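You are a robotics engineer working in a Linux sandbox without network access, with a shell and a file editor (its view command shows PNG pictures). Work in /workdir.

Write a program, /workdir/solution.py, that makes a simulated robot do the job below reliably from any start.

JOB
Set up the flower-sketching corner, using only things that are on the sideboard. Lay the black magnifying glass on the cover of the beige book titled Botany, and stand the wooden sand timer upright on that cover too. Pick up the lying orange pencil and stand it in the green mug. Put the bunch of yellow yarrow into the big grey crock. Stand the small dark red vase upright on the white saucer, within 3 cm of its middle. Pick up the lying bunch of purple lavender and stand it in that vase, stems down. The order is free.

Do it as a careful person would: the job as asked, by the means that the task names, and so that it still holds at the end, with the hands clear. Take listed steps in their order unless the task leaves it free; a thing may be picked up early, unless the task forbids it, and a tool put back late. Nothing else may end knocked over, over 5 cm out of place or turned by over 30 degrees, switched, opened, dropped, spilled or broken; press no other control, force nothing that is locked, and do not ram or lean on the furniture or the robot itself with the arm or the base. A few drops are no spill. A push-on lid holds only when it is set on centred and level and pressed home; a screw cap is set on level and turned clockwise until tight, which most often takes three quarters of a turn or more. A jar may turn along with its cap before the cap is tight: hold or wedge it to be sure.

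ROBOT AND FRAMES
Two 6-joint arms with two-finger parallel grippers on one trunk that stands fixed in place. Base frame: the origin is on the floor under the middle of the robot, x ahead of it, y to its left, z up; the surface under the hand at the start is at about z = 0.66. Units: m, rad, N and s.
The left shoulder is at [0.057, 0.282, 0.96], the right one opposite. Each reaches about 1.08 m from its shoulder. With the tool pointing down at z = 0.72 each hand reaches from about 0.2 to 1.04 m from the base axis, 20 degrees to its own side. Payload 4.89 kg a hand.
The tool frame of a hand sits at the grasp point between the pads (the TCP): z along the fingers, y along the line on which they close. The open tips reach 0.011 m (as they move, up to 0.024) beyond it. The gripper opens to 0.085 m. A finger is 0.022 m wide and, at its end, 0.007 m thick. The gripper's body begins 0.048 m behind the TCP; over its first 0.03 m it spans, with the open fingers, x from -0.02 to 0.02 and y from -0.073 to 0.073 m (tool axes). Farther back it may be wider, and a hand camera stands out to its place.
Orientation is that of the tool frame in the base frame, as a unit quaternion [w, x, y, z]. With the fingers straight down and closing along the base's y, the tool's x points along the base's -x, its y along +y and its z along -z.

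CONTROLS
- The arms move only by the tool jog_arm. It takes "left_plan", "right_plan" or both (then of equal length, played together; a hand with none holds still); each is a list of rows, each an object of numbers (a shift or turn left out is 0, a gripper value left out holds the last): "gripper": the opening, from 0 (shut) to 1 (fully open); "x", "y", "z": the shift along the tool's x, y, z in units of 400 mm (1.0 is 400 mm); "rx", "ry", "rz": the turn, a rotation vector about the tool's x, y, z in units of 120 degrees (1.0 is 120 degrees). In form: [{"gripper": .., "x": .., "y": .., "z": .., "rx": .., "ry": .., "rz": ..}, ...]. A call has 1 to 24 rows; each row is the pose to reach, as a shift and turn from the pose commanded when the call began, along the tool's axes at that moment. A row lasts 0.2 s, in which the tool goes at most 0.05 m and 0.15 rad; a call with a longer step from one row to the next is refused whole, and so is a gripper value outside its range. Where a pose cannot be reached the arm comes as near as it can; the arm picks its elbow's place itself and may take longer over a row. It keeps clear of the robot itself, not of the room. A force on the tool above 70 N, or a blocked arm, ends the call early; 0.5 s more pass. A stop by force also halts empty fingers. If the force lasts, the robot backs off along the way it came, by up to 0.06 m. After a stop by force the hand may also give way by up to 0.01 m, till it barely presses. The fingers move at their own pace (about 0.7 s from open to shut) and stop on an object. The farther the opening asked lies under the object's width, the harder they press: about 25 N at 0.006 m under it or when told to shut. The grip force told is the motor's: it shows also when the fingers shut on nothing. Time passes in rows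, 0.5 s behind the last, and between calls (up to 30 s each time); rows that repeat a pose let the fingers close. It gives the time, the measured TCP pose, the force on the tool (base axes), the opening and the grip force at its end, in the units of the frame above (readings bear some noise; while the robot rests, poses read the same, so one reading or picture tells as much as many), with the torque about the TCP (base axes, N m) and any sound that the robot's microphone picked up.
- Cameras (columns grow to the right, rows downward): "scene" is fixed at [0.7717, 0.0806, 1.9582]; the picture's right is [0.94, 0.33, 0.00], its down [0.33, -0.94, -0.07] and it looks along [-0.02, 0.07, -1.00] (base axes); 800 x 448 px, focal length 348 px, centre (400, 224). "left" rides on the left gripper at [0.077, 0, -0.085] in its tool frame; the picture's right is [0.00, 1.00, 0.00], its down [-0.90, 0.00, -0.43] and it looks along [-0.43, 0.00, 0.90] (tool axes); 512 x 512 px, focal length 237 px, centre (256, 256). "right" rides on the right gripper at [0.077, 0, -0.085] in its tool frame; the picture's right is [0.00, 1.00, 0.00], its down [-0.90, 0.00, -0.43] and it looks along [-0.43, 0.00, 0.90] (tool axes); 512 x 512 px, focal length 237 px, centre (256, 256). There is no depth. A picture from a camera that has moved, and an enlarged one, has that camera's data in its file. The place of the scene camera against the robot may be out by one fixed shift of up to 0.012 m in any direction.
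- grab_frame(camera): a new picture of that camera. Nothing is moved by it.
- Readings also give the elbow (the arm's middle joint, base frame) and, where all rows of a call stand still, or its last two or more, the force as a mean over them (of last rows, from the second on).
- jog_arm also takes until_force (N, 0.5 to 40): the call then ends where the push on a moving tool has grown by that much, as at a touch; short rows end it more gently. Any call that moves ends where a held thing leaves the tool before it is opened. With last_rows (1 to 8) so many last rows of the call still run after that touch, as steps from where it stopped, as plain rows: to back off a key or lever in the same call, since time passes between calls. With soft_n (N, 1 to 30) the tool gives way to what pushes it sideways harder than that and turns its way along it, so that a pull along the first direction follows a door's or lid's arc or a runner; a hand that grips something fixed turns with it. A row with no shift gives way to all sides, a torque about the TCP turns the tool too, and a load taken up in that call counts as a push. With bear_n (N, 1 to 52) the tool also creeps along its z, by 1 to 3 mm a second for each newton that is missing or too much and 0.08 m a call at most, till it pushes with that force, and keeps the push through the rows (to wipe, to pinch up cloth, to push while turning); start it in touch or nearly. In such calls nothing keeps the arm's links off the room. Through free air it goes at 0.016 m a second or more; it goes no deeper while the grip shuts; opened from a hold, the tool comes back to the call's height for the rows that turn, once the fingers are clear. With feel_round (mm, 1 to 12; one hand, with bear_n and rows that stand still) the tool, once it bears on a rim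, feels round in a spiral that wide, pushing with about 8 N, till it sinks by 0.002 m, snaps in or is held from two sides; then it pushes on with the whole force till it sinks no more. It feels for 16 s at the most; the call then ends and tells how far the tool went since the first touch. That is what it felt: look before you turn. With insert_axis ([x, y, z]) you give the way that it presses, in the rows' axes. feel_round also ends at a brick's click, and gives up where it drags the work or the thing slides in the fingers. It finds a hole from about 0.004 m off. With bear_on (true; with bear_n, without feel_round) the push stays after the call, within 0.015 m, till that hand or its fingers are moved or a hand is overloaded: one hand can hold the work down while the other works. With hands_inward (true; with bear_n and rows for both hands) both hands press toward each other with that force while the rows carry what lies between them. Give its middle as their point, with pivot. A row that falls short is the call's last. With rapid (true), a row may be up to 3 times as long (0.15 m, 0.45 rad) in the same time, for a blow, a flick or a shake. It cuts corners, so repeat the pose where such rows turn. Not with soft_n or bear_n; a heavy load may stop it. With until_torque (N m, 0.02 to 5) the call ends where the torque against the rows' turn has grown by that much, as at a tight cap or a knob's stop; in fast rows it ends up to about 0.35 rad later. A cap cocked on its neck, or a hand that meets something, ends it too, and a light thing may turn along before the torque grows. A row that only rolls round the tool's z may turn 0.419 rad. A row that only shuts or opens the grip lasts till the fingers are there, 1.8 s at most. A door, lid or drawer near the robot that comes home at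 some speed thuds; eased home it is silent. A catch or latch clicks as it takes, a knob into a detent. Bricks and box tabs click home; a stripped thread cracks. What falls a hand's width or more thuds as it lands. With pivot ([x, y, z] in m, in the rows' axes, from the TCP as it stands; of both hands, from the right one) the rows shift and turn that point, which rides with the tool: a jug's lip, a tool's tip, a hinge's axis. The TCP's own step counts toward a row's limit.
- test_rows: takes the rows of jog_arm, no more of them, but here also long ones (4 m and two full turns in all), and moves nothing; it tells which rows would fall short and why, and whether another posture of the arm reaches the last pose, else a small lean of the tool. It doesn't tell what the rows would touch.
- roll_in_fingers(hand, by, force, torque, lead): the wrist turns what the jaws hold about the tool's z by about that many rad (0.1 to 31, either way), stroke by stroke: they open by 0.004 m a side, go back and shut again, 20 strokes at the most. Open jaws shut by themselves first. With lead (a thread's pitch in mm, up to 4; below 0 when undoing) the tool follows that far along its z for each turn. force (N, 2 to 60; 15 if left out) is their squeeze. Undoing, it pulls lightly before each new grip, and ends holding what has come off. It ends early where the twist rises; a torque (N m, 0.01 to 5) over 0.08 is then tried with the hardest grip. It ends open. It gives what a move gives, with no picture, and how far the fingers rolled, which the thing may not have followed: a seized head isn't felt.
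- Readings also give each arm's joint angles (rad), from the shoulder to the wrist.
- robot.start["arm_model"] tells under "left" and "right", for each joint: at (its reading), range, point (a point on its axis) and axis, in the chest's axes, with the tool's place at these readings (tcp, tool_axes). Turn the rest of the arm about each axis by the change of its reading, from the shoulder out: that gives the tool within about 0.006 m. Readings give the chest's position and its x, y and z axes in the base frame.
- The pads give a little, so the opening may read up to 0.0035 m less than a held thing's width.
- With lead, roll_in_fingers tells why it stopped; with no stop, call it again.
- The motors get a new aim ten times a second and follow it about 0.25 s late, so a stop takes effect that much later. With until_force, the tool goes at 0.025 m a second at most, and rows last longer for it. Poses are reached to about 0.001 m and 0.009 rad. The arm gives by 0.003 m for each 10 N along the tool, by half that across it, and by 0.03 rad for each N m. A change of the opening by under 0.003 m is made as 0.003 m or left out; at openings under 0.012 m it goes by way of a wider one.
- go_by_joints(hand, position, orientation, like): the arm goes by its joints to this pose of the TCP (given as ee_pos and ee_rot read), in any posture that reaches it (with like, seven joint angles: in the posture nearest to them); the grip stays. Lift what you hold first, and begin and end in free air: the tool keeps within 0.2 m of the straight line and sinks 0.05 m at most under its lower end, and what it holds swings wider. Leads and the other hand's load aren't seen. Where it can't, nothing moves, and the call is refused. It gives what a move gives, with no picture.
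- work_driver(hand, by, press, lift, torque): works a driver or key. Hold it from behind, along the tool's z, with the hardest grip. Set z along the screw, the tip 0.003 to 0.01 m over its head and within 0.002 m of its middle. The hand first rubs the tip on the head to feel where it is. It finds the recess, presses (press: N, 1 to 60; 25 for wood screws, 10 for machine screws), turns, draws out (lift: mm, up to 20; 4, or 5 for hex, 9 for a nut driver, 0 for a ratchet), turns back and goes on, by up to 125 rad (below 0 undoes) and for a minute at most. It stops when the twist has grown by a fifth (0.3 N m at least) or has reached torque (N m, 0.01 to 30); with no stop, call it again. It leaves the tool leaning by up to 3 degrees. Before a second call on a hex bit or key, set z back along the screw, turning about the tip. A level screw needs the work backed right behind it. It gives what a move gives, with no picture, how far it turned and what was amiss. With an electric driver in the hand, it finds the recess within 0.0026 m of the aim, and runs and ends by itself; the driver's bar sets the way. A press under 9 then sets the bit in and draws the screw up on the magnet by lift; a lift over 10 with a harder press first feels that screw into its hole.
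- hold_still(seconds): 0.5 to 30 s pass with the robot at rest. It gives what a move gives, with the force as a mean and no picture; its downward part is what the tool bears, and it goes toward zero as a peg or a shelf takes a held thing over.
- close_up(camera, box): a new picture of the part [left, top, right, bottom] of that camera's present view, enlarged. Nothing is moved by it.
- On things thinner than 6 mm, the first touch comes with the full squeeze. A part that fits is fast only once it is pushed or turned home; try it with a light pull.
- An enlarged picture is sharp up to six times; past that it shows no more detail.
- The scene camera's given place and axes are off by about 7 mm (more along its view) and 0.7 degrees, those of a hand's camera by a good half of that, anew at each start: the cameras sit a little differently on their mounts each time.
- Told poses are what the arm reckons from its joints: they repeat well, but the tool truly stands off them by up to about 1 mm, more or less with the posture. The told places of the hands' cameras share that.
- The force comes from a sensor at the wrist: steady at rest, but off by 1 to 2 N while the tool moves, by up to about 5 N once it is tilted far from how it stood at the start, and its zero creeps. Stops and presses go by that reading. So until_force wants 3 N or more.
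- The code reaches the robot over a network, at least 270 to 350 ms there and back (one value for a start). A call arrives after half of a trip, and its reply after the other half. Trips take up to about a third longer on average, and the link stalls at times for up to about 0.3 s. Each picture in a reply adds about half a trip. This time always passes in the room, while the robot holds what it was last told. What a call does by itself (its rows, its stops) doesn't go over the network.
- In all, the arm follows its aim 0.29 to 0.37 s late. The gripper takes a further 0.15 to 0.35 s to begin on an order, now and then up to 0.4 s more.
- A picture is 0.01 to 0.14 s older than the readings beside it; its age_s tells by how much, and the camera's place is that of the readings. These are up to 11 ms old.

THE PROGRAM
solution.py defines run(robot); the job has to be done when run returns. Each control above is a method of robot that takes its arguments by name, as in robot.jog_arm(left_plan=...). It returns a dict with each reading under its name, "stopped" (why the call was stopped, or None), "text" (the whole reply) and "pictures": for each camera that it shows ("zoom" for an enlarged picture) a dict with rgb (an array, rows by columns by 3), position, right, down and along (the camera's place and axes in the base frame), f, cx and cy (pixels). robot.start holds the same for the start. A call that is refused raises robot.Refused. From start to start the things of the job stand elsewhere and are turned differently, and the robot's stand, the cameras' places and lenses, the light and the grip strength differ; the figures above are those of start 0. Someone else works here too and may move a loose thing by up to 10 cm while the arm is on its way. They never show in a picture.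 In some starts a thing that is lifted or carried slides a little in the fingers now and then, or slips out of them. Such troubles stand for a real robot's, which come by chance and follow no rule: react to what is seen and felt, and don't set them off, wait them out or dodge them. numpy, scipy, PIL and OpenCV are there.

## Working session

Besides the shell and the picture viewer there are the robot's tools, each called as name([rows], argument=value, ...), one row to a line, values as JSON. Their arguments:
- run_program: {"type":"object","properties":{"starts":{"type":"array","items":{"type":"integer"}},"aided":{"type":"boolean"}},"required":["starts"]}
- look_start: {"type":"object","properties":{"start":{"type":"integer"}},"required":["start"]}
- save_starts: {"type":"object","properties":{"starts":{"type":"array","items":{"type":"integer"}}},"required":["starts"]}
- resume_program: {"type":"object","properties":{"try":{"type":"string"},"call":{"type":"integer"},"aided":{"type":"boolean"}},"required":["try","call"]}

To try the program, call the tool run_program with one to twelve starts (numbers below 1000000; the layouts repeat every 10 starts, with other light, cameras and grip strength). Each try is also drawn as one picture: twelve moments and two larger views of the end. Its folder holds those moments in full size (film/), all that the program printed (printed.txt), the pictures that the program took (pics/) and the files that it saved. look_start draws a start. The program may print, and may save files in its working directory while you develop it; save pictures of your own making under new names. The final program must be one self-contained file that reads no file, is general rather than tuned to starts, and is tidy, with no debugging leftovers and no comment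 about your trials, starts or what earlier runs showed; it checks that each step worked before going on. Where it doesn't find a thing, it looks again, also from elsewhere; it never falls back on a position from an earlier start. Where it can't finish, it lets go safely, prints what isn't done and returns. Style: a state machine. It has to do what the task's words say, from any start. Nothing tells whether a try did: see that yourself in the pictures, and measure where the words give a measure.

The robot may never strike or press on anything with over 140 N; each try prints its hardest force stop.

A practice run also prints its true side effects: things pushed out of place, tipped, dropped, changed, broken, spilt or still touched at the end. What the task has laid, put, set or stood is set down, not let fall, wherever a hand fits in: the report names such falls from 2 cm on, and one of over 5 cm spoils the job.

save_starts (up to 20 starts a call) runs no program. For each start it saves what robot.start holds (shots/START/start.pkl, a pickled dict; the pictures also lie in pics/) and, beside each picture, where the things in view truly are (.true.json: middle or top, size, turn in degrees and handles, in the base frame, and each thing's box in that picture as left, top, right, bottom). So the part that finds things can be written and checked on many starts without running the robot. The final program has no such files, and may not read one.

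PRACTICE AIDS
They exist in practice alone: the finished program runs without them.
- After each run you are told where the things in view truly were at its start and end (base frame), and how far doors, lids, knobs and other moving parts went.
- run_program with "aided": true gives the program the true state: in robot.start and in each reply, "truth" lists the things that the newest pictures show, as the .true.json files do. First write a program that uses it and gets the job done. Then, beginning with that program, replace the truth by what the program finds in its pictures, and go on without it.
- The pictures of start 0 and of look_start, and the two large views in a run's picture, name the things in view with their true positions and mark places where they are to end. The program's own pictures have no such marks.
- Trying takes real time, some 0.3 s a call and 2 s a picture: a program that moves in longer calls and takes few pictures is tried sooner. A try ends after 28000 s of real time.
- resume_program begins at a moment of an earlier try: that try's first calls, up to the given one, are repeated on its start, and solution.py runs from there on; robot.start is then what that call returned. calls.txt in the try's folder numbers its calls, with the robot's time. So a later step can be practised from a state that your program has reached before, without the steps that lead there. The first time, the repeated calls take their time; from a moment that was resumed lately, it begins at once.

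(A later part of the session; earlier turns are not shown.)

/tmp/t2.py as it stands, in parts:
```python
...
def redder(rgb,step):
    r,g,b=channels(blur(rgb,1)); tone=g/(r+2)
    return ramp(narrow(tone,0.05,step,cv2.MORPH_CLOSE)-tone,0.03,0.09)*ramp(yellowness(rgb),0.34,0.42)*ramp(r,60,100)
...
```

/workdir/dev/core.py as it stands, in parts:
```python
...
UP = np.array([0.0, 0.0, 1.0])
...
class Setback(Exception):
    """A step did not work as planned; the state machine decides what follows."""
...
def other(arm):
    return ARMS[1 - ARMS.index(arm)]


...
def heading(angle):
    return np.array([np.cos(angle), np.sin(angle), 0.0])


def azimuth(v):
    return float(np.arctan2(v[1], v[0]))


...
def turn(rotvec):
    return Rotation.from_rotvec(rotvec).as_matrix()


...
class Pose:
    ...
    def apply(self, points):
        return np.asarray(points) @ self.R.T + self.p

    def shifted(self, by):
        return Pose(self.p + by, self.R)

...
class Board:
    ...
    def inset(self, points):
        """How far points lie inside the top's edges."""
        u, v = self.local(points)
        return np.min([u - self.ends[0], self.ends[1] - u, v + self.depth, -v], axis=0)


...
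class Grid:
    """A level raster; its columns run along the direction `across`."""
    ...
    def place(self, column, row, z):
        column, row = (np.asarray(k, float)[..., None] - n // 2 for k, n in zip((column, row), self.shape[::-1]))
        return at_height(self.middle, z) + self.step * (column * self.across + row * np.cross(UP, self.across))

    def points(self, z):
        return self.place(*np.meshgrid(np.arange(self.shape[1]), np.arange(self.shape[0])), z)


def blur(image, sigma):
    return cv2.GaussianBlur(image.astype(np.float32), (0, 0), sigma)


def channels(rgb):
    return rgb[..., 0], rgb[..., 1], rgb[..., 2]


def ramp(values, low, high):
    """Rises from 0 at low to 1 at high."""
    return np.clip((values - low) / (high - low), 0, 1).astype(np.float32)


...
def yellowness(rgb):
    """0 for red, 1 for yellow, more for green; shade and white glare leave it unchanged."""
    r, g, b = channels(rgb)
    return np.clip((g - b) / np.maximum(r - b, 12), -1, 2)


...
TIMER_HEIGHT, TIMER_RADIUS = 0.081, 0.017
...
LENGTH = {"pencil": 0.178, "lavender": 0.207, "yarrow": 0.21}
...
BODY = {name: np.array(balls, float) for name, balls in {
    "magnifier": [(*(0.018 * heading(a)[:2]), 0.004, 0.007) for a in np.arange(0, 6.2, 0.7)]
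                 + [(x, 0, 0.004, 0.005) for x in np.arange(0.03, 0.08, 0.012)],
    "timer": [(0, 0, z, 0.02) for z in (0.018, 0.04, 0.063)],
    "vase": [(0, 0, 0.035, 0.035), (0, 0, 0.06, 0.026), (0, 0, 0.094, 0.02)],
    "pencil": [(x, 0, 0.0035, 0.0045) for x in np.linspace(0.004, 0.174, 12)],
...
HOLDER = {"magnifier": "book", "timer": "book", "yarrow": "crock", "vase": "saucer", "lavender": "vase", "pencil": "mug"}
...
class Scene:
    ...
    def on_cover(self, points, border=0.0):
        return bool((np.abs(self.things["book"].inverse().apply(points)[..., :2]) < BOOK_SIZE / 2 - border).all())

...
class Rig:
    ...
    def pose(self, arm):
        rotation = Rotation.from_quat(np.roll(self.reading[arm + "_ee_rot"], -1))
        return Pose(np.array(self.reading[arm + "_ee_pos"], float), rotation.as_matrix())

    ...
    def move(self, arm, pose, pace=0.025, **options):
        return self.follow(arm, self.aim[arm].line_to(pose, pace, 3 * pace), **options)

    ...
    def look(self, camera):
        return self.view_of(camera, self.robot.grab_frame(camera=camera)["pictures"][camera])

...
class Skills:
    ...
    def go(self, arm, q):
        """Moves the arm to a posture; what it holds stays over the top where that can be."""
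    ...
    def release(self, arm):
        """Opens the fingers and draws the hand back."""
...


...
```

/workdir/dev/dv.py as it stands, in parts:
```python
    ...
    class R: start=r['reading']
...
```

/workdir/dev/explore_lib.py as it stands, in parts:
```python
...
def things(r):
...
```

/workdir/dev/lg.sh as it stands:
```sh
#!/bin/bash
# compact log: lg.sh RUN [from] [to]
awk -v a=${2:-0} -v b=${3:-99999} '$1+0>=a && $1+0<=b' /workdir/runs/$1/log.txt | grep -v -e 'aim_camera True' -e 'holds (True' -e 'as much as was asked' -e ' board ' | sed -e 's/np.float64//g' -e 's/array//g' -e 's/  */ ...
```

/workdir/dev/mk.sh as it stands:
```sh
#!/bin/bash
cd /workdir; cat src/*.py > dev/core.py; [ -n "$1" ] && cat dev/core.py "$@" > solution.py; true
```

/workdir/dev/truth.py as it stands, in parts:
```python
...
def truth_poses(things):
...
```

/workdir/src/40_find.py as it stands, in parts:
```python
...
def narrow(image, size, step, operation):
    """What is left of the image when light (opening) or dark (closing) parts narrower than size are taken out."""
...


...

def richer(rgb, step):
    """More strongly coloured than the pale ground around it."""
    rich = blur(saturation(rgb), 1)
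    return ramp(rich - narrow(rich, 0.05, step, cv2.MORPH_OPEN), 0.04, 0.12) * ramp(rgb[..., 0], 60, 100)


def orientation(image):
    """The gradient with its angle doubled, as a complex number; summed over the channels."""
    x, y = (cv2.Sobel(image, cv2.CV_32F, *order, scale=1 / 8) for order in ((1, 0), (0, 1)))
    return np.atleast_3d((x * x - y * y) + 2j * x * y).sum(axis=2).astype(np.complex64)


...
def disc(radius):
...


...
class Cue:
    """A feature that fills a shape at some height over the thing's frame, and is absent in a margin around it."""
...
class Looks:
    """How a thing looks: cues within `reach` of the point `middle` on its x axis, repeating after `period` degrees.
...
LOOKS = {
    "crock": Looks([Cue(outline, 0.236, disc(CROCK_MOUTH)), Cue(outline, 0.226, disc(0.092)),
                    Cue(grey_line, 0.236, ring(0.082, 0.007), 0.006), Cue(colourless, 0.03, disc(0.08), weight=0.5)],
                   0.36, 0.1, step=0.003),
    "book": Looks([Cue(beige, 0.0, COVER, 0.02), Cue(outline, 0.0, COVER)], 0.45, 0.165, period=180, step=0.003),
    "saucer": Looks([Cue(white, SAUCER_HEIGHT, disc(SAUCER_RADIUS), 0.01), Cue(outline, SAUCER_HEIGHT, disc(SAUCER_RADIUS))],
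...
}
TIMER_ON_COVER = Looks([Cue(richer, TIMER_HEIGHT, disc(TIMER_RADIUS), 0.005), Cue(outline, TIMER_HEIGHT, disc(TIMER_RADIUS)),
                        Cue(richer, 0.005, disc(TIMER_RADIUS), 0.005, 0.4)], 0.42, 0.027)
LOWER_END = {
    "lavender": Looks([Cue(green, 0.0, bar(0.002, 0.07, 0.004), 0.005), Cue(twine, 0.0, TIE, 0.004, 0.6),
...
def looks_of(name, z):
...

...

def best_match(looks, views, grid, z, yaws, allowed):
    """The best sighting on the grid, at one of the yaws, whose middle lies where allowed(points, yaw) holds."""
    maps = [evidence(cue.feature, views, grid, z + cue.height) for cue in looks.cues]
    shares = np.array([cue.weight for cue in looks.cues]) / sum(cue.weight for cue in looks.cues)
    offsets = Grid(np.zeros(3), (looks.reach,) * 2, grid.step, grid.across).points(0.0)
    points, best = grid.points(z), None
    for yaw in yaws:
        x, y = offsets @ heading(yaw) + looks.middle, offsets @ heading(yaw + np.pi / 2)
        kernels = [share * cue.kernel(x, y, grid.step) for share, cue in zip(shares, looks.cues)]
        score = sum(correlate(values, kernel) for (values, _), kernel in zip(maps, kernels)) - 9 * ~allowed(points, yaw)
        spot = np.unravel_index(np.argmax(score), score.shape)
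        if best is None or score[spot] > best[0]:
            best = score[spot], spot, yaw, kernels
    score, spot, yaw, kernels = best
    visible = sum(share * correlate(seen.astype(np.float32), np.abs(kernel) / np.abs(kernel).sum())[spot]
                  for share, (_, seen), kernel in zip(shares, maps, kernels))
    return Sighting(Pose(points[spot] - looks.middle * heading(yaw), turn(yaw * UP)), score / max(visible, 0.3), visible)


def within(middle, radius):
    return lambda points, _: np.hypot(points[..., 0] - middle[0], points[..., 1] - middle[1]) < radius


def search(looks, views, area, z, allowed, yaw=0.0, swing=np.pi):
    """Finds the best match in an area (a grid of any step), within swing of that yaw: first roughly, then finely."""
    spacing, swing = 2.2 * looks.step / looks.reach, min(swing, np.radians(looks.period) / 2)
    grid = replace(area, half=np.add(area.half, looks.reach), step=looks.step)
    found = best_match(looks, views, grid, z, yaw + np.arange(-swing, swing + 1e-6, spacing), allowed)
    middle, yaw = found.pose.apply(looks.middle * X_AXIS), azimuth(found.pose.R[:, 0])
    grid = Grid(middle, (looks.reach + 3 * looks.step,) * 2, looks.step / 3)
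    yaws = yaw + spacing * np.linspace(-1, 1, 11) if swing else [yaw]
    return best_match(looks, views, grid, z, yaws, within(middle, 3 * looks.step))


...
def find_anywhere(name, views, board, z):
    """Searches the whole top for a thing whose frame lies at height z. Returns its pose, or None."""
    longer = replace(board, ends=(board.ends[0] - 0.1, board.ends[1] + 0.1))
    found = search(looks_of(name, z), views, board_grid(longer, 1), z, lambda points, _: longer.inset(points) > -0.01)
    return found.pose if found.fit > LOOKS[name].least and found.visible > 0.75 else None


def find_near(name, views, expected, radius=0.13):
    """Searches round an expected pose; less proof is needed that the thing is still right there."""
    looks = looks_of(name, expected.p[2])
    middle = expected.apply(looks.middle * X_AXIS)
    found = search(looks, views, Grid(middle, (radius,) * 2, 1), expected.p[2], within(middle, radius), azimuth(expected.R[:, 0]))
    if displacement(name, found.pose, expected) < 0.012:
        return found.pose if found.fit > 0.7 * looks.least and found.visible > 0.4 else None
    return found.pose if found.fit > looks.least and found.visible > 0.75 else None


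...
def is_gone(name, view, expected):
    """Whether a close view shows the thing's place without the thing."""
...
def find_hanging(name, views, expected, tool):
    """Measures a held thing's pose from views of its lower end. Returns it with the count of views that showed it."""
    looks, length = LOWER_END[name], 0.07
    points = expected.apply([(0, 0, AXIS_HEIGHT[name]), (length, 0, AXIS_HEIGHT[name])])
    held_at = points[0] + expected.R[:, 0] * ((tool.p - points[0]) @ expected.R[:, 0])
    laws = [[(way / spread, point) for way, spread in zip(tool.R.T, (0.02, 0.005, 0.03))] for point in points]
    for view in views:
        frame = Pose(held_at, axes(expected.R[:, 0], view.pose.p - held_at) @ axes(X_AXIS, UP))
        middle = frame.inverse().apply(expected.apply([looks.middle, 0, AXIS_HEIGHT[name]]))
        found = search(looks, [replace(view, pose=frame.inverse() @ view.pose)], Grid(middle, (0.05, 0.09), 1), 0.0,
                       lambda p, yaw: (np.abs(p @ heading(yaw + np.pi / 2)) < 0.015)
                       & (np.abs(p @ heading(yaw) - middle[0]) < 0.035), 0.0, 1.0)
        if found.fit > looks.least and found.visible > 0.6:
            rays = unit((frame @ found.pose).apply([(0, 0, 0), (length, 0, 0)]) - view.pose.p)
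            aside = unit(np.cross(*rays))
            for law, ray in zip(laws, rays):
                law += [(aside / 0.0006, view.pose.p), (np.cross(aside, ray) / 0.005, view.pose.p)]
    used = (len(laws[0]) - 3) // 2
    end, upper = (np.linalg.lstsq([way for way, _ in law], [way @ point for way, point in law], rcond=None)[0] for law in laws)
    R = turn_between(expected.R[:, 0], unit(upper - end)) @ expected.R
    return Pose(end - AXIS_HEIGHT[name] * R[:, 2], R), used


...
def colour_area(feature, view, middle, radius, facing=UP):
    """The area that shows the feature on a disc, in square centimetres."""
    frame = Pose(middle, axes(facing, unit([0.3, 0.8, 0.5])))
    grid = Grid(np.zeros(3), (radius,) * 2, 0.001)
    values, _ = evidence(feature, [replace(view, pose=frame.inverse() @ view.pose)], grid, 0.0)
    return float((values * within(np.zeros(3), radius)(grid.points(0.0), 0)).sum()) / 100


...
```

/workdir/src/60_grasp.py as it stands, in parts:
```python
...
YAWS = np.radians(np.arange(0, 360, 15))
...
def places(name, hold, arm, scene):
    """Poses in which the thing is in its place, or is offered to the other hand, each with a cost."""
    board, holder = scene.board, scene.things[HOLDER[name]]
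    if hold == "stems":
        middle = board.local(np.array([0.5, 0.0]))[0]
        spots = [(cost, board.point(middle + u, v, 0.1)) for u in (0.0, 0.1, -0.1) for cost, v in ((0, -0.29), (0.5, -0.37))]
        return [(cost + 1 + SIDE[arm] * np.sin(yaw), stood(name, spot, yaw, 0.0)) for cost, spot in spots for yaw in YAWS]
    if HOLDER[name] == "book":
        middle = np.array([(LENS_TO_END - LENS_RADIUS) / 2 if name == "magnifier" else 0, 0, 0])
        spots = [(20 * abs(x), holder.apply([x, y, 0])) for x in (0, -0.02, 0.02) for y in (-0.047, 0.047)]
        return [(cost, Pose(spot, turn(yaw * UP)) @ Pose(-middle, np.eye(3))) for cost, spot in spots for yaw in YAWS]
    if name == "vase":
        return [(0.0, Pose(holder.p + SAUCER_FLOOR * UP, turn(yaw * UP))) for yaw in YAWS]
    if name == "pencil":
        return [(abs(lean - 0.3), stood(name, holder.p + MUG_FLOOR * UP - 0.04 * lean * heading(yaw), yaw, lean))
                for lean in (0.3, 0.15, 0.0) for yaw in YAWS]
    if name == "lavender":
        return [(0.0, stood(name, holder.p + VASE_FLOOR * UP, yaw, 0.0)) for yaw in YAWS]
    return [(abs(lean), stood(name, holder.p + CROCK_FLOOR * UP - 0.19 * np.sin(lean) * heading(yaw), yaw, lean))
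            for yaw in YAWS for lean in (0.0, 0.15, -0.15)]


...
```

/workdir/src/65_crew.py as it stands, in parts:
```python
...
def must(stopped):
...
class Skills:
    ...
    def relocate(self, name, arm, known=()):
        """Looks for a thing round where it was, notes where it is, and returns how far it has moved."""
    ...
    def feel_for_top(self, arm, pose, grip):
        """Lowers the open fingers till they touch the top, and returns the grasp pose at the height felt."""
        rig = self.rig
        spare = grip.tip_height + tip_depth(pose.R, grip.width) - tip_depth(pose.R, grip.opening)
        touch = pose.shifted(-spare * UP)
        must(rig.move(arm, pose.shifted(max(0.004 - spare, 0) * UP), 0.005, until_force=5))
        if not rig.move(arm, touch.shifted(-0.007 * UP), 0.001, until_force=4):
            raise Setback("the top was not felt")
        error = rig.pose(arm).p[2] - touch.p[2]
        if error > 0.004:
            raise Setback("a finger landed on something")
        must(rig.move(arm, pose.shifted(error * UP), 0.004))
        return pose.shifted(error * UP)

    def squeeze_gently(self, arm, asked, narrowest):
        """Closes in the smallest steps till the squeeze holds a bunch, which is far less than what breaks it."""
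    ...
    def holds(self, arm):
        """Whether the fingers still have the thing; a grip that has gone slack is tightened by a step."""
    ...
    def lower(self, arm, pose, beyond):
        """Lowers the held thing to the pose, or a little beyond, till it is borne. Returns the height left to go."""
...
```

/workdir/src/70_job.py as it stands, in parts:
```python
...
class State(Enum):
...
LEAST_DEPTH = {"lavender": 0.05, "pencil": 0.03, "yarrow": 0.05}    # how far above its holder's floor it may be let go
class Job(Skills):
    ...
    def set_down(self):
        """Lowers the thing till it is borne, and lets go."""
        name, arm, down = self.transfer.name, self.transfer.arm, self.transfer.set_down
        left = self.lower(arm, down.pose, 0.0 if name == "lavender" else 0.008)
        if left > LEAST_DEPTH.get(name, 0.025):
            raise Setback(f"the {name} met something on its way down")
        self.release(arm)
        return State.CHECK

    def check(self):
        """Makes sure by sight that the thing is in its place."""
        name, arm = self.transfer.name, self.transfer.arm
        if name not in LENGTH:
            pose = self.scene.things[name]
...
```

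```bash
cd /workdir && cat > dev/ed.py <<'E'
def sub(path,a,b,n=1):
    path='/workdir/src/'+path if '/' not in path else path
    s=open(path).read(); assert s.count(a)>=1,(path,a); open(path,'w').write(s.replace(a,b) if n==0 else s.replace(a,b,n))
def between(path,a,b,new):
    path='/workdir/src/'+path if '/' not in path else path
    s=open(path).read(); i=s.index(a); j=s.index(b,i); open(path,'w').write(s[:i]+new+s[j:])
E
python - <<'E'
exec(open('/workdir/dev/ed.py').read())
F='40_find.py'
between(F,'def richer(','def orientation(','''def redder(rgb, step):
    """Light wood on a paler ground."""
    r, g, b = channels(blur(rgb, 1))
    tone = (g + b) / (2 * r + 2)
    return ramp(narrow(tone, 0.05, step, cv2.MORPH_CLOSE) - tone, 0.03, 0.1) * ramp(yellowness(rgb), 0.34, 0.42) * ramp(r, 60, 100)


''')
between(F,'TIMER_ON_COVER = ','LOWER_END = {','''TIMER_ON_COVER = Looks([Cue(redder, TIMER_HEIGHT - 0.003, disc(0.018), 0.008), Cue(outline, TIMER_HEIGHT, disc(TIMER_RADIUS)),
                        Cue(redder, 0.005, disc(TIMER_RADIUS), 0.008, 0.8), Cue(outline, 0.006, disc(TIMER_RADIUS), weight=0.6)],
                       0.39, 0.03)
''')
sub(F,'''def best_match(looks, views, grid, z, yaws, allowed):
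    """The best sighting on the grid, at one of the yaws, whose middle lies where allowed(points, yaw) holds."""''','''def best_match(looks, views, grid, z, yaws, prior):
    """The best sighting on the grid at one of the yaws; prior(points, yaw) adds to the score of its middle's place."""''')
sub(F,''' - 9 * ~allowed(points, yaw)''',''' + prior(points, yaw)''')
between(F,'def within(','def search(','''def only(allowed):
    return np.where(allowed, 0.0, -9.0)


def distances(points, middle):
    return np.hypot(points[..., 0] - middle[0], points[..., 1] - middle[1])


def within(middle, radius, favoured=0.0):
    """A prior that allows a disc, and prefers a smaller one."""
    return lambda points, _: only(distances(points, middle) < radius) + 0.06 * (distances(points, middle) < favoured)


''')
sub(F,'def search(looks, views, area, z, allowed,','def search(looks, views, area, z, prior,')
sub(F,'spacing), allowed)','spacing), prior)')
sub(F,'lambda points, _: longer.inset(points) > -0.01)','lambda points, _: only(longer.inset(points) > -0.01))')
sub(F,'found.fit > LOOKS[name].least and found.visible > 0.75','found.fit > looks_of(name, z).least and found.visible > 0.75')
sub(F,'''    found = search(looks, views, Grid(middle, (radius,) * 2, 1), expected.p[2], within(middle, radius), azimuth(expected.R[:, 0]))''',
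'''    found = search(looks, views, Grid(middle, (radius,) * 2, 1), expected.p[2], within(middle, radius, 0.012),
                   azimuth(expected.R[:, 0]))''')
sub(F,'''lambda p, yaw: (np.abs(p @ heading(yaw + np.pi / 2)) < 0.015)
                       & (np.abs(p @ heading(yaw) - middle[0]) < 0.035), 0.0, 1.0)''','''lambda p, yaw: only((np.abs(p @ heading(yaw + np.pi / 2)) < 0.015)
                                           & (np.abs(p @ heading(yaw) - middle[0]) < 0.035)), 0.0, 1.0)''')
sub(F,'(values * within(np.zeros(3), radius)(grid.points(0.0), 0)).sum()','values[distances(grid.points(0.0), grid.middle) < radius].sum()')
G='60_grasp.py'
between(G,'''        spots = [(20 * abs(x), holder''','''    if name == "vase":
        return [(0.0''','''        spots = [(20 * (abs(x) + abs(y) - 0.035), holder.apply([x, y, 0])) for x in (0, -0.02, 0.02) for y in (-0.035, 0.035, -0.055, 0.055)]
        poses = [(cost, Pose(spot, turn(yaw * UP)) @ Pose(-middle, np.eye(3))) for cost, spot in spots for yaw in YAWS]
        return [(cost + 25 * abs(pose.R @ middle @ holder.R[:, 1]), pose) for cost, pose in poses
                if scene.on_cover(pose.apply(BODY[name][:, :3]), BODY[name][:, 3].max() + 0.012)]
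''')
C='65_crew.py'
between(C,'''        must(rig.move(arm, pose.shifted(max(0.004 - spare''','''        must(rig.move(arm, pose.shifted(error * UP), 0.004))''','''        rig.move(arm, pose.shifted(max(0.004 - spare, 0) * UP), 0.005, until_force=5)
        for _ in range(2):
            if not rig.move(arm, touch.shifted(-0.007 * UP), 0.001, until_force=4):
                raise Setback("the top was not felt")
            error = rig.pose(arm).p[2] - touch.p[2]
            if error < 0.004:
                break
        else:
            raise Setback("a finger landed on something")
''')
J='70_job.py'
sub(J,'''            raise Setback(f"the {name} met something on its way down")
''','''            raise Setback(f"the {name} met something on its way down")
        holder = HOLDER[name]
        if is_gone(holder, self.rig.look(other(arm) if name in LENGTH else arm), self.scene.things[holder]):
            must(self.rig.move(arm, down.above, 0.008))
            if self.relocate(holder, arm) > 0.01:
                return State.CARRY
            self.lower(arm, down.pose, 0.0)
''')
E
sed -i 's/{.end.:LOWER_END/{"timer2":TIMER_ON_COVER,"end":LOWER_END/' dev/log.py; grep -n timer2 dev/log.py | cut -c1-80; bash dev/mk.sh dev/truth.py dev/log.py; python -c "import solution"; rm -f log.txt views.pkl; sed -n 1,40p dev/p1.py
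```

```text
33:    f=_search(looks,views,*a,**k); n=[k for d in(LOOKS,{"timer2":TIMER_ON_COV
exec(open('/workdir/dev/dv.py').read())
def scene_of(run):
    R=records(run); tr=R[13]['truth']; T=truth_poses(tr.values()); p=tr['pencil']; o=np.array(p['centre']); ev=heading(np.radians(p['yaw']))
    sc=Scene(Board(at_height(o+.41*ev,.66),ev,.49,(-.755,.755),.66),T); b=sc.board
    for u,v in ((.1,.15),(.16,.15),(.22,.15),(.28,.15),(.45,.15)): sc.clutter.append((*(o+u*b.along+v*ev)[:2],-1,.04,.71))
    park={a:np.delete(R[13]['reading'][a+'_joint angles'],2) for a in ARMS}
    return sc,park
if __name__=='__main__':
  for k in range(20,30):
    sc,park=scene_of(f'013_start{k}'); T=sc.things; b=sc.board
    def show(ts): return [(t.arm,round(t.cost,1),round(np.degrees(np.arccos(min(1,-t.grasp.R[2,2])))),int(np.sign(t.grasp.R[0,0]))) for t in ts]
    t0=time.time()
    print(k,'yarrow',show(Planner(sc,park).transfers('yarrow','stems',{'left':park['left']})),round(time.time()-t0,1))
    T['vase']=T['saucer'].shifted(SAUCER_FLOOR*UP); del T['yarrow'],T['timer'],T['magnifier']
    L=T['lavender']; print('   lav v',b.local(L.apply([.165,0,0]))[1].round(3),'dir',round(np.degrees(azimuth(L.R[:,0])-azimuth(b.inward))),show(Planner(sc,park).transfers('lavender','lavender',park)))
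```

```bash
cd /workdir && python - <<'E'
exec(open('/workdir/dev/ed.py').read())
J='70_job.py'
between(J,'    def set_down(self):','    def check(self):','''    def set_down(self):
        """Lowers the thing till it is borne and, if its holder is still there, lets go."""
        name, arm, holder = self.transfer.name, self.transfer.arm, HOLDER[self.transfer.name]
        self.lower_into_place()
        if is_gone(holder, self.rig.look(other(arm) if name in LENGTH else arm), self.scene.things[holder]):
            must(self.rig.move(arm, self.transfer.set_down.above, 0.008))
            if self.relocate(holder, arm) > 0.01:
                return State.CARRY
            self.lower_into_place()
        self.release(arm)
        return State.CHECK

    def lower_into_place(self):
        name, arm = self.transfer.name, self.transfer.arm
        if self.lower(arm, self.transfer.set_down.pose, 0.0 if name == "lavender" else 0.008) > LEAST_DEPTH.get(name, 0.025):
            raise Setback(f"the {name} met something on its way down")

''')
E
bash dev/mk.sh dev/truth.py dev/log.py
```

```text
(no output)
```

run_program(starts=[20,23,28,26,32,34,37,39,31,35], aided=true)

```text
start 20: the program ran to its end; ended at 515 s after 245 calls; force stops 0; side effects: none; picture: runs/028_start20/film.png
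truly, at the start (base frame, m): magnifying glass middle [0.772, 0.004, 0.664], turned 54.0 degrees; botany book middle [0.773, -0.237, 0.696], turned -36.0 degrees; sand timer middle [0.727, 0.198, 0.7], turned 89.0 degrees; pencil middle [0.276, 0.162, 0.664], turned 45.0 degrees; mug top [0.371, 0.572, 0.667], turned -111.0 degrees; yarrow bunch middle [0.435, 0.211, 0.678], turned -49.0 degrees; stoneware crock middle [0.969, -0.066, 0.779], turned 126.0 degrees; glazed vase middle [0.616, 0.067, 0.715], turned 80.0 degrees; saucer middle [0.489, -0.094, 0.669], turned -133.0 degrees; lavender bunch middle [0.525, 0.402, 0.671], turned 161.0 degrees; red vase top [0.616, 0.067, 0.665], turned 80.0 degrees
truly, at the end (base frame, m): magnifying glass middle [0.794, -0.209, 0.704], turned -30.0 degrees; botany book middle [0.773, -0.237, 0.696], turned -36.0 degrees; sand timer middle [0.758, -0.268, 0.74], turned 64.0 degrees; pencil middle [0.363, 0.589, 0.739], turned -105.0 degrees; mug top [0.371, 0.572, 0.667], turned -111.0 degrees; yarrow bunch middle [0.974, -0.052, 0.761], turned -149.0 degrees; stoneware crock middle [0.969, -0.066, 0.779], turned 126.0 degrees; glazed vase middle [0.486, -0.093, 0.72], turned 61.0 degrees; saucer middle [0.489, -0.094, 0.669], turned -133.0 degrees; lavender bunch middle [0.483, -0.089, 0.782], turned -143.0 degrees; red vase top [0.486, -0.093, 0.67], turned 61.0 degrees
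truly, parts that move: right sideboard door turns from 0 (shut) to 100 (open) degrees: 0 at the start, 0 to 0 on the way, 0 at the end; middle sideboard door turns from 0 (shut) to 100 (open) degrees: 0 at the start, 0 to 0 on the way, 0 at the end

start 23: the program ran to its end; ended at 584 s after 268 calls; force stops 0; side effects: none; picture: runs/028_start23/film.png
truly, at the start (base frame, m): magnifying glass middle [0.676, -0.169, 0.664], turned -132.0 degrees; botany book middle [0.809, -0.343, 0.696], turned -36.0 degrees; sand timer middle [0.652, -0.033, 0.7], turned -114.0 degrees; pencil middle [0.312, 0.056, 0.664], turned 45.0 degrees; mug top [0.452, 0.363, 0.667], turned 151.0 degrees; yarrow bunch middle [0.471, 0.105, 0.678], turned -49.0 degrees; stoneware crock middle [0.938, -0.148, 0.779], turned -45.0 degrees; glazed vase middle [0.779, 0.105, 0.715], turned 58.0 degrees; saucer middle [0.503, -0.156, 0.669], turned -63.0 degrees; lavender bunch middle [0.624, 0.198, 0.671], turned 127.0 degrees; red vase top [0.779, 0.105, 0.665], turned 58.0 degrees
truly, at the end (base frame, m): magnifying glass middle [0.788, -0.371, 0.704], turned 150.0 degrees; botany book middle [0.809, -0.343, 0.696], turned -36.0 degrees; sand timer middle [0.83, -0.313, 0.74], turned -151.0 degrees; pencil middle [0.437, 0.379, 0.742], turned -16.0 degrees; mug top [0.452, 0.363, 0.667], turned 151.0 degrees; yarrow bunch middle [0.944, -0.141, 0.758], turned -159.0 degrees; stoneware crock middle [0.938, -0.148, 0.779], turned -45.0 degrees; glazed vase middle [0.502, -0.156, 0.72], turned 43.0 degrees; saucer middle [0.503, -0.156, 0.669], turned -63.0 degrees; lavender bunch middle [0.504, -0.161, 0.78], turned 66.0 degrees; red vase top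 [0.502, -0.156, 0.67], turned 43.0 degrees
truly, parts that move: right sideboard door turns from 0 (shut) to 100 (open) degrees: 0 at the start, 0 to 0 on the way, 0 at the end; middle sideboard door turns from 0 (shut) to 100 (open) degrees: 0 at the start, 0 to 0 on the way, 0 at the end
carry: stopped in row 10 (left hand): the held thing left the tool; th

start 28: the program ran to its end; ended at 443 s after 222 calls; force stops 0; side effects: cut lavender was dragged, not carried; picture: runs/028_start28/film.png
truly, at the start (base frame, m): magnifying glass middle [0.691, -0.126, 0.664], turned 154.0 degrees; botany book middle [0.809, -0.272, 0.696], turned -36.0 degrees; sand timer middle [0.879, 0.053, 0.7], turned 141.0 degrees; pencil middle [0.312, 0.127, 0.664], turned 45.0 degrees; mug top [0.443, 0.47, 0.667], turned 152.0 degrees; yarrow bunch middle [0.471, 0.176, 0.678], turned -49.0 degrees; stoneware crock middle [0.938, -0.077, 0.779], turned -45.0 degrees; glazed vase middle [0.788, 0.003, 0.715], turned 177.0 degrees; saucer middle [0.561, -0.022, 0.669], turned 129.0 degrees; lavender bunch middle [0.702, 0.225, 0.671], turned -25.0 degrees
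truly, at the end (base frame, m): magnifying glass middle [0.788, -0.301, 0.704], turned 150.0 degrees; botany book middle [0.809, -0.272, 0.696], turned -36.0 degrees; sand timer middle [0.83, -0.246, 0.74], turned 125.0 degrees; pencil middle [0.444, 0.491, 0.742], turned -95.0 degrees; yarrow bunch middle [0.937, -0.085, 0.756], turned 131.0 degrees; stoneware crock middle [0.938, -0.077, 0.779], turned -45.0 degrees; glazed vase middle [0.559, -0.021, 0.72], turned 177.0 degrees; saucer middle [0.561, -0.022, 0.669], turned 129.0 degrees; lavender bunch middle [0.717, 0.13, 0.671], turned 42.0 degrees; red vase top [0.559, -0.021, 0.67], turned 177.0 degrees
Not done: the lavender stands in the vase

start 26: the program ran to its end; ended at 513 s after 247 calls; force stops 0; side effects: none; picture: runs/028_start26/film.png
truly, at the start (base frame, m): magnifying glass middle [0.467, -0.169, 0.664], turned 126.0 degrees; botany book middle [0.738, -0.272, 0.696], turned -36.0 degrees; sand timer middle [0.68, 0.204, 0.7], turned 46.0 degrees; pencil middle [0.241, 0.127, 0.664], turned 45.0 degrees; mug top [0.36, 0.435, 0.667], turned 14.0 degrees; yarrow bunch middle [0.4, 0.176, 0.678], turned -49.0 degrees; stoneware crock middle [0.867, -0.077, 0.779], turned -45.0 degrees; glazed vase middle [0.733, 0.033, 0.715], turned -32.0 degrees; saucer middle [0.525, -0.052, 0.669], turned -142.0 degrees; lavender bunch middle [0.535, 0.198, 0.671], turned 139.0 degrees
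truly, at the end (base frame, m): magnifying glass middle [0.717, -0.302, 0.704], turned 135.0 degrees; botany book middle [0.738, -0.272, 0.696], turned -36.0 degrees; sand timer middle [0.764, -0.245, 0.74], turned 17.0 degrees; pencil middle [0.355, 0.453, 0.739], turned -150.0 degrees; mug top [0.36, 0.435, 0.667], turned 14.0 degrees; stoneware crock middle [0.867, -0.077, 0.779], turned -45.0 degrees; glazed vase middle [0.524, -0.05, 0.72], turned -31.0 degrees; saucer middle [0.525, -0.052, 0.669], turned -142.0 degrees; lavender bunch middle [0.528, -0.056, 0.781], turned 167.0 degrees; red vase top [0.524, -0.05, 0.67], turned -31.0 degrees

start 32: the program ran to its end; ended at 591 s after 272 calls; force stops 0; side effects: none; picture: runs/028_start32/film.png
truly, at the start (base frame, m): magnifying glass middle [0.609, -0.114, 0.664], turned 29.0 degrees; botany book middle [0.809, -0.272, 0.696], turned -36.0 degrees; sand timer middle [0.742, 0.152, 0.7], turned -59.0 degrees; pencil middle [0.312, 0.127, 0.664], turned 45.0 degrees; mug top [0.604, 0.356, 0.667], turned 152.0 degrees; yarrow bunch middle [0.471, 0.176, 0.678], turned -49.0 degrees; stoneware crock middle [0.989, -0.078, 0.779], turned 47.0 degrees; glazed vase middle [0.7, 0.021, 0.715], turned 92.0 degrees; saucer middle [0.545, -0.01, 0.669], turned -45.0 degrees; lavender bunch middle [0.582, 0.224, 0.671], turned -45.0 degrees; red vase top [0.7, 0.021, 0.665], turned 92.0 degrees
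truly, at the end (base frame, m): magnifying glass middle [0.789, -0.301, 0.704], turned -30.0 degrees; botany book middle [0.809, -0.272, 0.696], turned -36.0 degrees; sand timer middle [0.833, -0.244, 0.74], turned -89.0 degrees; pencil middle [0.625, 0.362, 0.742], turned 8.0 degrees; mug top [0.604, 0.356, 0.667], turned 152.0 degrees; yarrow bunch middle [1.009, -0.081, 0.759], turned -105.0 degrees; stoneware crock middle [0.989, -0.078, 0.779], turned 47.0 degrees; glazed vase middle [0.544, -0.01, 0.72], turned 93.0 degrees; saucer middle [0.545, -0.01, 0.669], turned -45.0 degrees; lavender bunch middle [0.537, -0.013, 0.78], turned -100.0 degrees; red vase top [0.544, -0.01, 0.67], turned 93.0 degrees
truly, parts that move: right sideboard door turns from 0 (shut) to 100 (open) degrees: 0 at the start, 0 to 0 on the way, 0 at the end
grasp: the magnifier has been moved

start 34: the program ran to its end; ended at 534 s after 247 calls; force stops 0; side effects: none; picture: runs/028_start34/film.png
truly, at the start (base frame, m): magnifying glass middle [0.525, -0.178, 0.664], turned 170.0 degrees; botany book middle [0.738, -0.272, 0.696], turned -36.0 degrees; sand timer middle [0.791, 0.07, 0.7], turned 2.0 degrees; pencil middle [0.241, 0.127, 0.664], turned 45.0 degrees; mug top [0.476, 0.414, 0.667], turned -138.0 degrees; yarrow bunch middle [0.4, 0.176, 0.678], turned -49.0 degrees; stoneware crock middle [0.867, -0.077, 0.779], turned -45.0 degrees; glazed vase middle [0.636, 0.108, 0.715], turned 106.0 degrees; saucer middle [0.541, 0.005, 0.669], turned -64.0 degrees; lavender bunch middle [0.518, 0.228, 0.671], turned -52.0 degrees; red vase top [0.636, 0.108, 0.665], turned 106.0 degrees
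truly, at the end (base frame, m): magnifying glass middle [0.719, -0.3, 0.704], turned 150.0 degrees; botany book middle [0.738, -0.272, 0.696], turned -36.0 degrees; sand timer middle [0.759, -0.245, 0.74], turned -13.0 degrees; pencil middle [0.481, 0.432, 0.739], turned 117.0 degrees; mug top [0.476, 0.414, 0.667], turned -138.0 degrees; yarrow bunch middle [0.865, -0.088, 0.744], turned -134.0 degrees; stoneware crock middle [0.867, -0.077, 0.779], turned -45.0 degrees; glazed vase middle [0.541, 0.006, 0.72], turned 106.0 degrees; saucer middle [0.541, 0.005, 0.669], turned -64.0 degrees; lavender bunch middle [0.545, 0.003, 0.783], turned 62.0 degrees; red vase top [0.541, 0.006, 0.67], turned 106.0 degrees

start 37: the program ran to its end; ended at 549 s after 252 calls; force stops 0; side effects: none; picture: runs/028_start37/film.png
truly, at the start (base frame, m): magnifying glass middle [0.691, -0.131, 0.664], turned 42.0 degrees; botany book middle [0.809, -0.343, 0.696], turned -36.0 degrees; sand timer middle [0.569, -0.001, 0.7], turned 66.0 degrees; pencil middle [0.312, 0.056, 0.664], turned 45.0 degrees; mug top [0.429, 0.415, 0.667], turned -77.0 degrees; yarrow bunch middle [0.471, 0.105, 0.678], turned -49.0 degrees; stoneware crock middle [0.938, -0.148, 0.779], turned -45.0 degrees; glazed vase middle [0.747, 0.082, 0.715], turned -53.0 degrees; saucer middle [0.45, -0.109, 0.669], turned -65.0 degrees; lavender bunch middle [0.609, 0.2, 0.671], turned 125.0 degrees; red vase top [0.747, 0.082, 0.665], turned -53.0 degrees
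truly, at the end (base frame, m): magnifying glass middle [0.788, -0.371, 0.704], turned -30.0 degrees; botany book middle [0.809, -0.343, 0.696], turned -36.0 degrees; sand timer middle [0.829, -0.315, 0.74], turned 42.0 degrees; pencil middle [0.414, 0.431, 0.742], turned -12.0 degrees; mug top [0.429, 0.415, 0.667], turned -77.0 degrees; yarrow bunch middle [0.937, -0.139, 0.747], turned 94.0 degrees; stoneware crock middle [0.938, -0.148, 0.779], turned -45.0 degrees; glazed vase middle [0.45, -0.111, 0.72], turned -53.0 degrees; saucer middle [0.45, -0.109, 0.669], turned -65.0 degrees; lavender bunch middle [0.454, -0.116, 0.783], turned 35.0 degrees; red vase top [0.45, -0.111, 0.67], turned -53.0 degrees
truly, parts that move: right sideboard door turns from 0 (shut) to 100 (open) degrees: 0 at the start, 0 to 0 on the way, 0 at the end; middle sideboard door turns from 0 (shut) to 100 (open) degrees: 0 at the start, 0 to 0 on the way, 0 at the end
carry: stopped in row 16 (left hand): the held thing left the tool; th

start 39: the program ran to its end; ended at 515 s after 250 calls; force stops 0; side effects: none; picture: runs/028_start39/film.png
truly, at the start (base frame, m): magnifying glass middle [0.431, -0.107, 0.664], turned 144.0 degrees; botany book middle [0.773, -0.308, 0.696], turned -36.0 degrees; sand timer middle [0.704, 0.071, 0.7], turned 149.0 degrees; pencil middle [0.276, 0.091, 0.664], turned 45.0 degrees; mug top [0.39, 0.442, 0.667], turned 39.0 degrees; yarrow bunch middle [0.435, 0.14, 0.678], turned -49.0 degrees; stoneware crock middle [0.902, -0.113, 0.779], turned -45.0 degrees; glazed vase middle [0.775, -0.01, 0.715], turned -84.0 degrees; saucer middle [0.552, -0.066, 0.669], turned -48.0 degrees; lavender bunch middle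 [0.616, 0.25, 0.671], turned -76.0 degrees; red vase top [0.775, -0.01, 0.665], turned -84.0 degrees
truly, at the end (base frame, m): magnifying glass middle [0.753, -0.338, 0.704], turned 135.0 degrees; botany book middle [0.773, -0.308, 0.696], turned -36.0 degrees; sand timer middle [0.795, -0.281, 0.74], turned 119.0 degrees; pencil middle [0.401, 0.461, 0.742], turned 31.0 degrees; yarrow bunch middle [0.904, -0.103, 0.747], turned 112.0 degrees; stoneware crock middle [0.902, -0.113, 0.779], turned -45.0 degrees; glazed vase middle [0.551, -0.064, 0.72], turned -85.0 degrees; saucer middle [0.552, -0.066, 0.669], turned -48.0 degrees; lavender bunch middle [0.555, -0.069, 0.783], turned 137.0 degrees; red vase top [0.551, -0.064, 0.67], turned -85.0 degrees
truly, parts that move: middle sideboard door turns from 0 (shut) to 100 (open) degrees: 0 at the start, 0 to 0 on the way, 0 at the end

start 31: the program ran to its end; ended at 575 s after 267 calls; force stops 0; side effects: none; picture: runs/028_start31/film.png
truly, at the start (base frame, m): magnifying glass middle [0.595, -0.245, 0.664], turned 53.0 degrees; botany book middle [0.773, -0.308, 0.696], turned -36.0 degrees; sand timer middle [0.749, 0.071, 0.7], turned 141.0 degrees; pencil middle [0.276, 0.091, 0.664], turned 45.0 degrees; mug top [0.484, 0.394, 0.667], turned -175.0 degrees; yarrow bunch middle [0.435, 0.14, 0.678], turned -49.0 degrees; stoneware crock middle [0.902, -0.113, 0.779], turned -45.0 degrees; glazed vase middle [0.791, 0.004, 0.715], turned -107.0 degrees; saucer middle [0.504, -0.127, 0.669], turned 92.0 degrees; lavender bunch middle [0.6, 0.255, 0.671], turned 138.0 degrees
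truly, at the end (base frame, m): magnifying glass middle [0.753, -0.338, 0.704], turned -30.0 degrees; botany book middle [0.773, -0.308, 0.696], turned -36.0 degrees; sand timer middle [0.795, -0.281, 0.74], turned 126.0 degrees; pencil middle [0.497, 0.411, 0.742], turned 23.0 degrees; mug top [0.484, 0.394, 0.667], turned -175.0 degrees; yarrow bunch middle [0.892, -0.084, 0.77], turned 123.0 degrees; stoneware crock middle [0.902, -0.113, 0.779], turned -45.0 degrees; glazed vase middle [0.504, -0.125, 0.72], turned -107.0 degrees; saucer middle [0.504, -0.127, 0.669], turned 92.0 degrees; lavender bunch middle [0.5, -0.121, 0.781], turned -136.0 degrees; red vase top [0.504, -0.125, 0.67], turned -107.0 degrees
truly, parts that move: right sideboard door turns from 0 (shut) to 100 (open) degrees: 0 at the start, 0 to 0 on the way, 0 at the end; middle sideboard door turns from 0 (shut) to 100 (open) degrees: 0 at the start, 0 to 0 on the way, 0 at the end
grasp: stopped in row 1 (right hand): the held thing left the tool; th

start 35: the program ran to its end; ended at 596 s after 272 calls; force stops 0; side effects: none; picture: runs/028_start35/film.png
truly, at the start (base frame, m): magnifying glass middle [0.42, -0.177, 0.664], turned -146.0 degrees; botany book middle [0.479, -0.415, 0.696], turned -81.0 degrees; sand timer middle [0.699, -0.134, 0.7], turned -176.0 degrees; pencil middle [0.41, 0.219, 0.664], turned 0.0 degrees; mug top [0.768, 0.438, 0.667], turned 170.0 degrees; yarrow bunch middle [0.557, 0.142, 0.678], turned -94.0 degrees; stoneware crock middle [0.708, -0.368, 0.779], turned -90.0 degrees; glazed vase middle [0.597, -0.21, 0.715], turned 13.0 degrees; saucer middle [0.575, -0.063, 0.669], turned 164.0 degrees; lavender bunch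 middle [0.764, 0.052, 0.671], turned 115.0 degrees; red vase top [0.597, -0.21, 0.665], turned 13.0 degrees
truly, at the end (base frame, m): magnifying glass middle [0.515, -0.407, 0.704], turned 105.0 degrees; botany book middle [0.479, -0.415, 0.696], turned -81.0 degrees; sand timer middle [0.444, -0.421, 0.74], turned 155.0 degrees; pencil middle [0.782, 0.45, 0.739], turned 142.0 degrees; mug top [0.768, 0.438, 0.667], turned 170.0 degrees; yarrow bunch middle [0.716, -0.34, 0.768], turned 84.0 degrees; stoneware crock middle [0.708, -0.368, 0.779], turned -90.0 degrees; glazed vase middle [0.575, -0.062, 0.72], turned 27.0 degrees; saucer middle [0.575, -0.063, 0.669], turned 164.0 degrees; lavender bunch middle [0.572, -0.057, 0.78], turned -68.0 degrees; red vase top [0.575, -0.062, 0.67], turned 27.0 degrees
truly, parts that move: right sideboard door turns from 0 (shut) to 100 (open) degrees: 0 at the start, 0 to 0 on the way, 0 at the end; middle sideboard door turns from 0 (shut) to 100 (open) degrees: 0 at the start, 0 to 0 on the way, 0 at the end
carry: stopped in row 4 (left hand): the held thing left the tool; the
```

```bash
cd /workdir && grep -n "CHOOSE vase" runs/028_start28/log.txt | tail -1; dev/lg.sh 028_start28 300 | grep -A32 -m1 "plan cage" | head -50
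```

```text
165: 320.4 CHOOSE vase call 150
 320.4 plan cage right flip 1.0 cost 0.0 lean 0 side -1.0 down [0.6879 0.169 0.6808] cpu 0.0
 320.4 APPROACH lavender call 150
 325.1 see lavender #44x1 0.68/1.00 [0.607 0.268 0.66 ] -25 find_near
 327.5 end approach ([0.702, 0.225, 0.671], -25.0, 2) cpu 0.8
 327.5 NUDGE lavender call 154
 329.5 see lavender #45x1 0.66/0.98 [0.608 0.269 0.66 ] -25 match_in_place
 336.8 feel_for_top 0.0013
 336.8 see lavender #46x1 0.67/0.90 [0.609 0.269 0.66 ] -25 match_in_place
 345.3 see lavender #47x1 0.68/0.87 [0.591 0.161 0.66 ] 8 find_near
 345.3 end nudge ([0.696, 0.175, 0.671], 9.0, 2) cpu 1.2
 345.3 CHOOSE lavender call 164
 345.3 plan cage right flip 1.0 cost 0.0 lean 0 side -1.0 down [0.7121 0.1229 0.6808] cpu 0.0
 345.3 APPROACH lavender call 164
 349.9 see lavender #48x1 0.68/1.00 [0.592 0.159 0.66 ] 9 find_near
 352.2 end approach ([0.696, 0.175, 0.671], 9.0, 2) cpu 0.8
 352.2 NUDGE lavender call 168
 354.1 see lavender #49x1 0.68/0.98 [0.592 0.16 0.66 ] 9 match_in_place
 361.2 feel_for_top 0.0012
 361.2 see lavender #50x1 0.69/0.90 [0.592 0.16 0.66 ] 9 match_in_place
 369.6 see lavender #51x1 0.66/0.85 [0.638 0.062 0.66 ] 42 find_near
 369.6 end nudge ([0.717, 0.13, 0.671], 42.0, 2) cpu 1.2
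 369.6 CHOOSE lavender call 178
 369.6 plan pencil right flip 1.0 cost 2.8 lean 0 side -1.0 down [0.4441 0.4754 0.7818] cpu 0.4
 369.6 APPROACH pencil call 178
 377.5 see pencil #52x1 0.87/1.00 [0.375 0.061 0.66 ] 135 find_near
 380.8 end approach ([0.312, 0.127, 0.664], 45.0, 90) cpu 0.4
 380.8 GRASP pencil call 183
 382.8 see pencil #53x1 0.84/1.00 [0.375 0.06 0.66 ] 135 match_in_place
 389.4 feel_for_top 0.0009
 389.4 see pencil #54x1 0.86/0.96 [0.374 0.062 0.66 ] 135 match_in_place
 391.6 grip r 0.0: 8.3/33.1
 395.1 end grasp ([0.311, 0.126, 0.733], 45.0, 90) cpu 0.3
 395.1 CARRY pencil call 192
```

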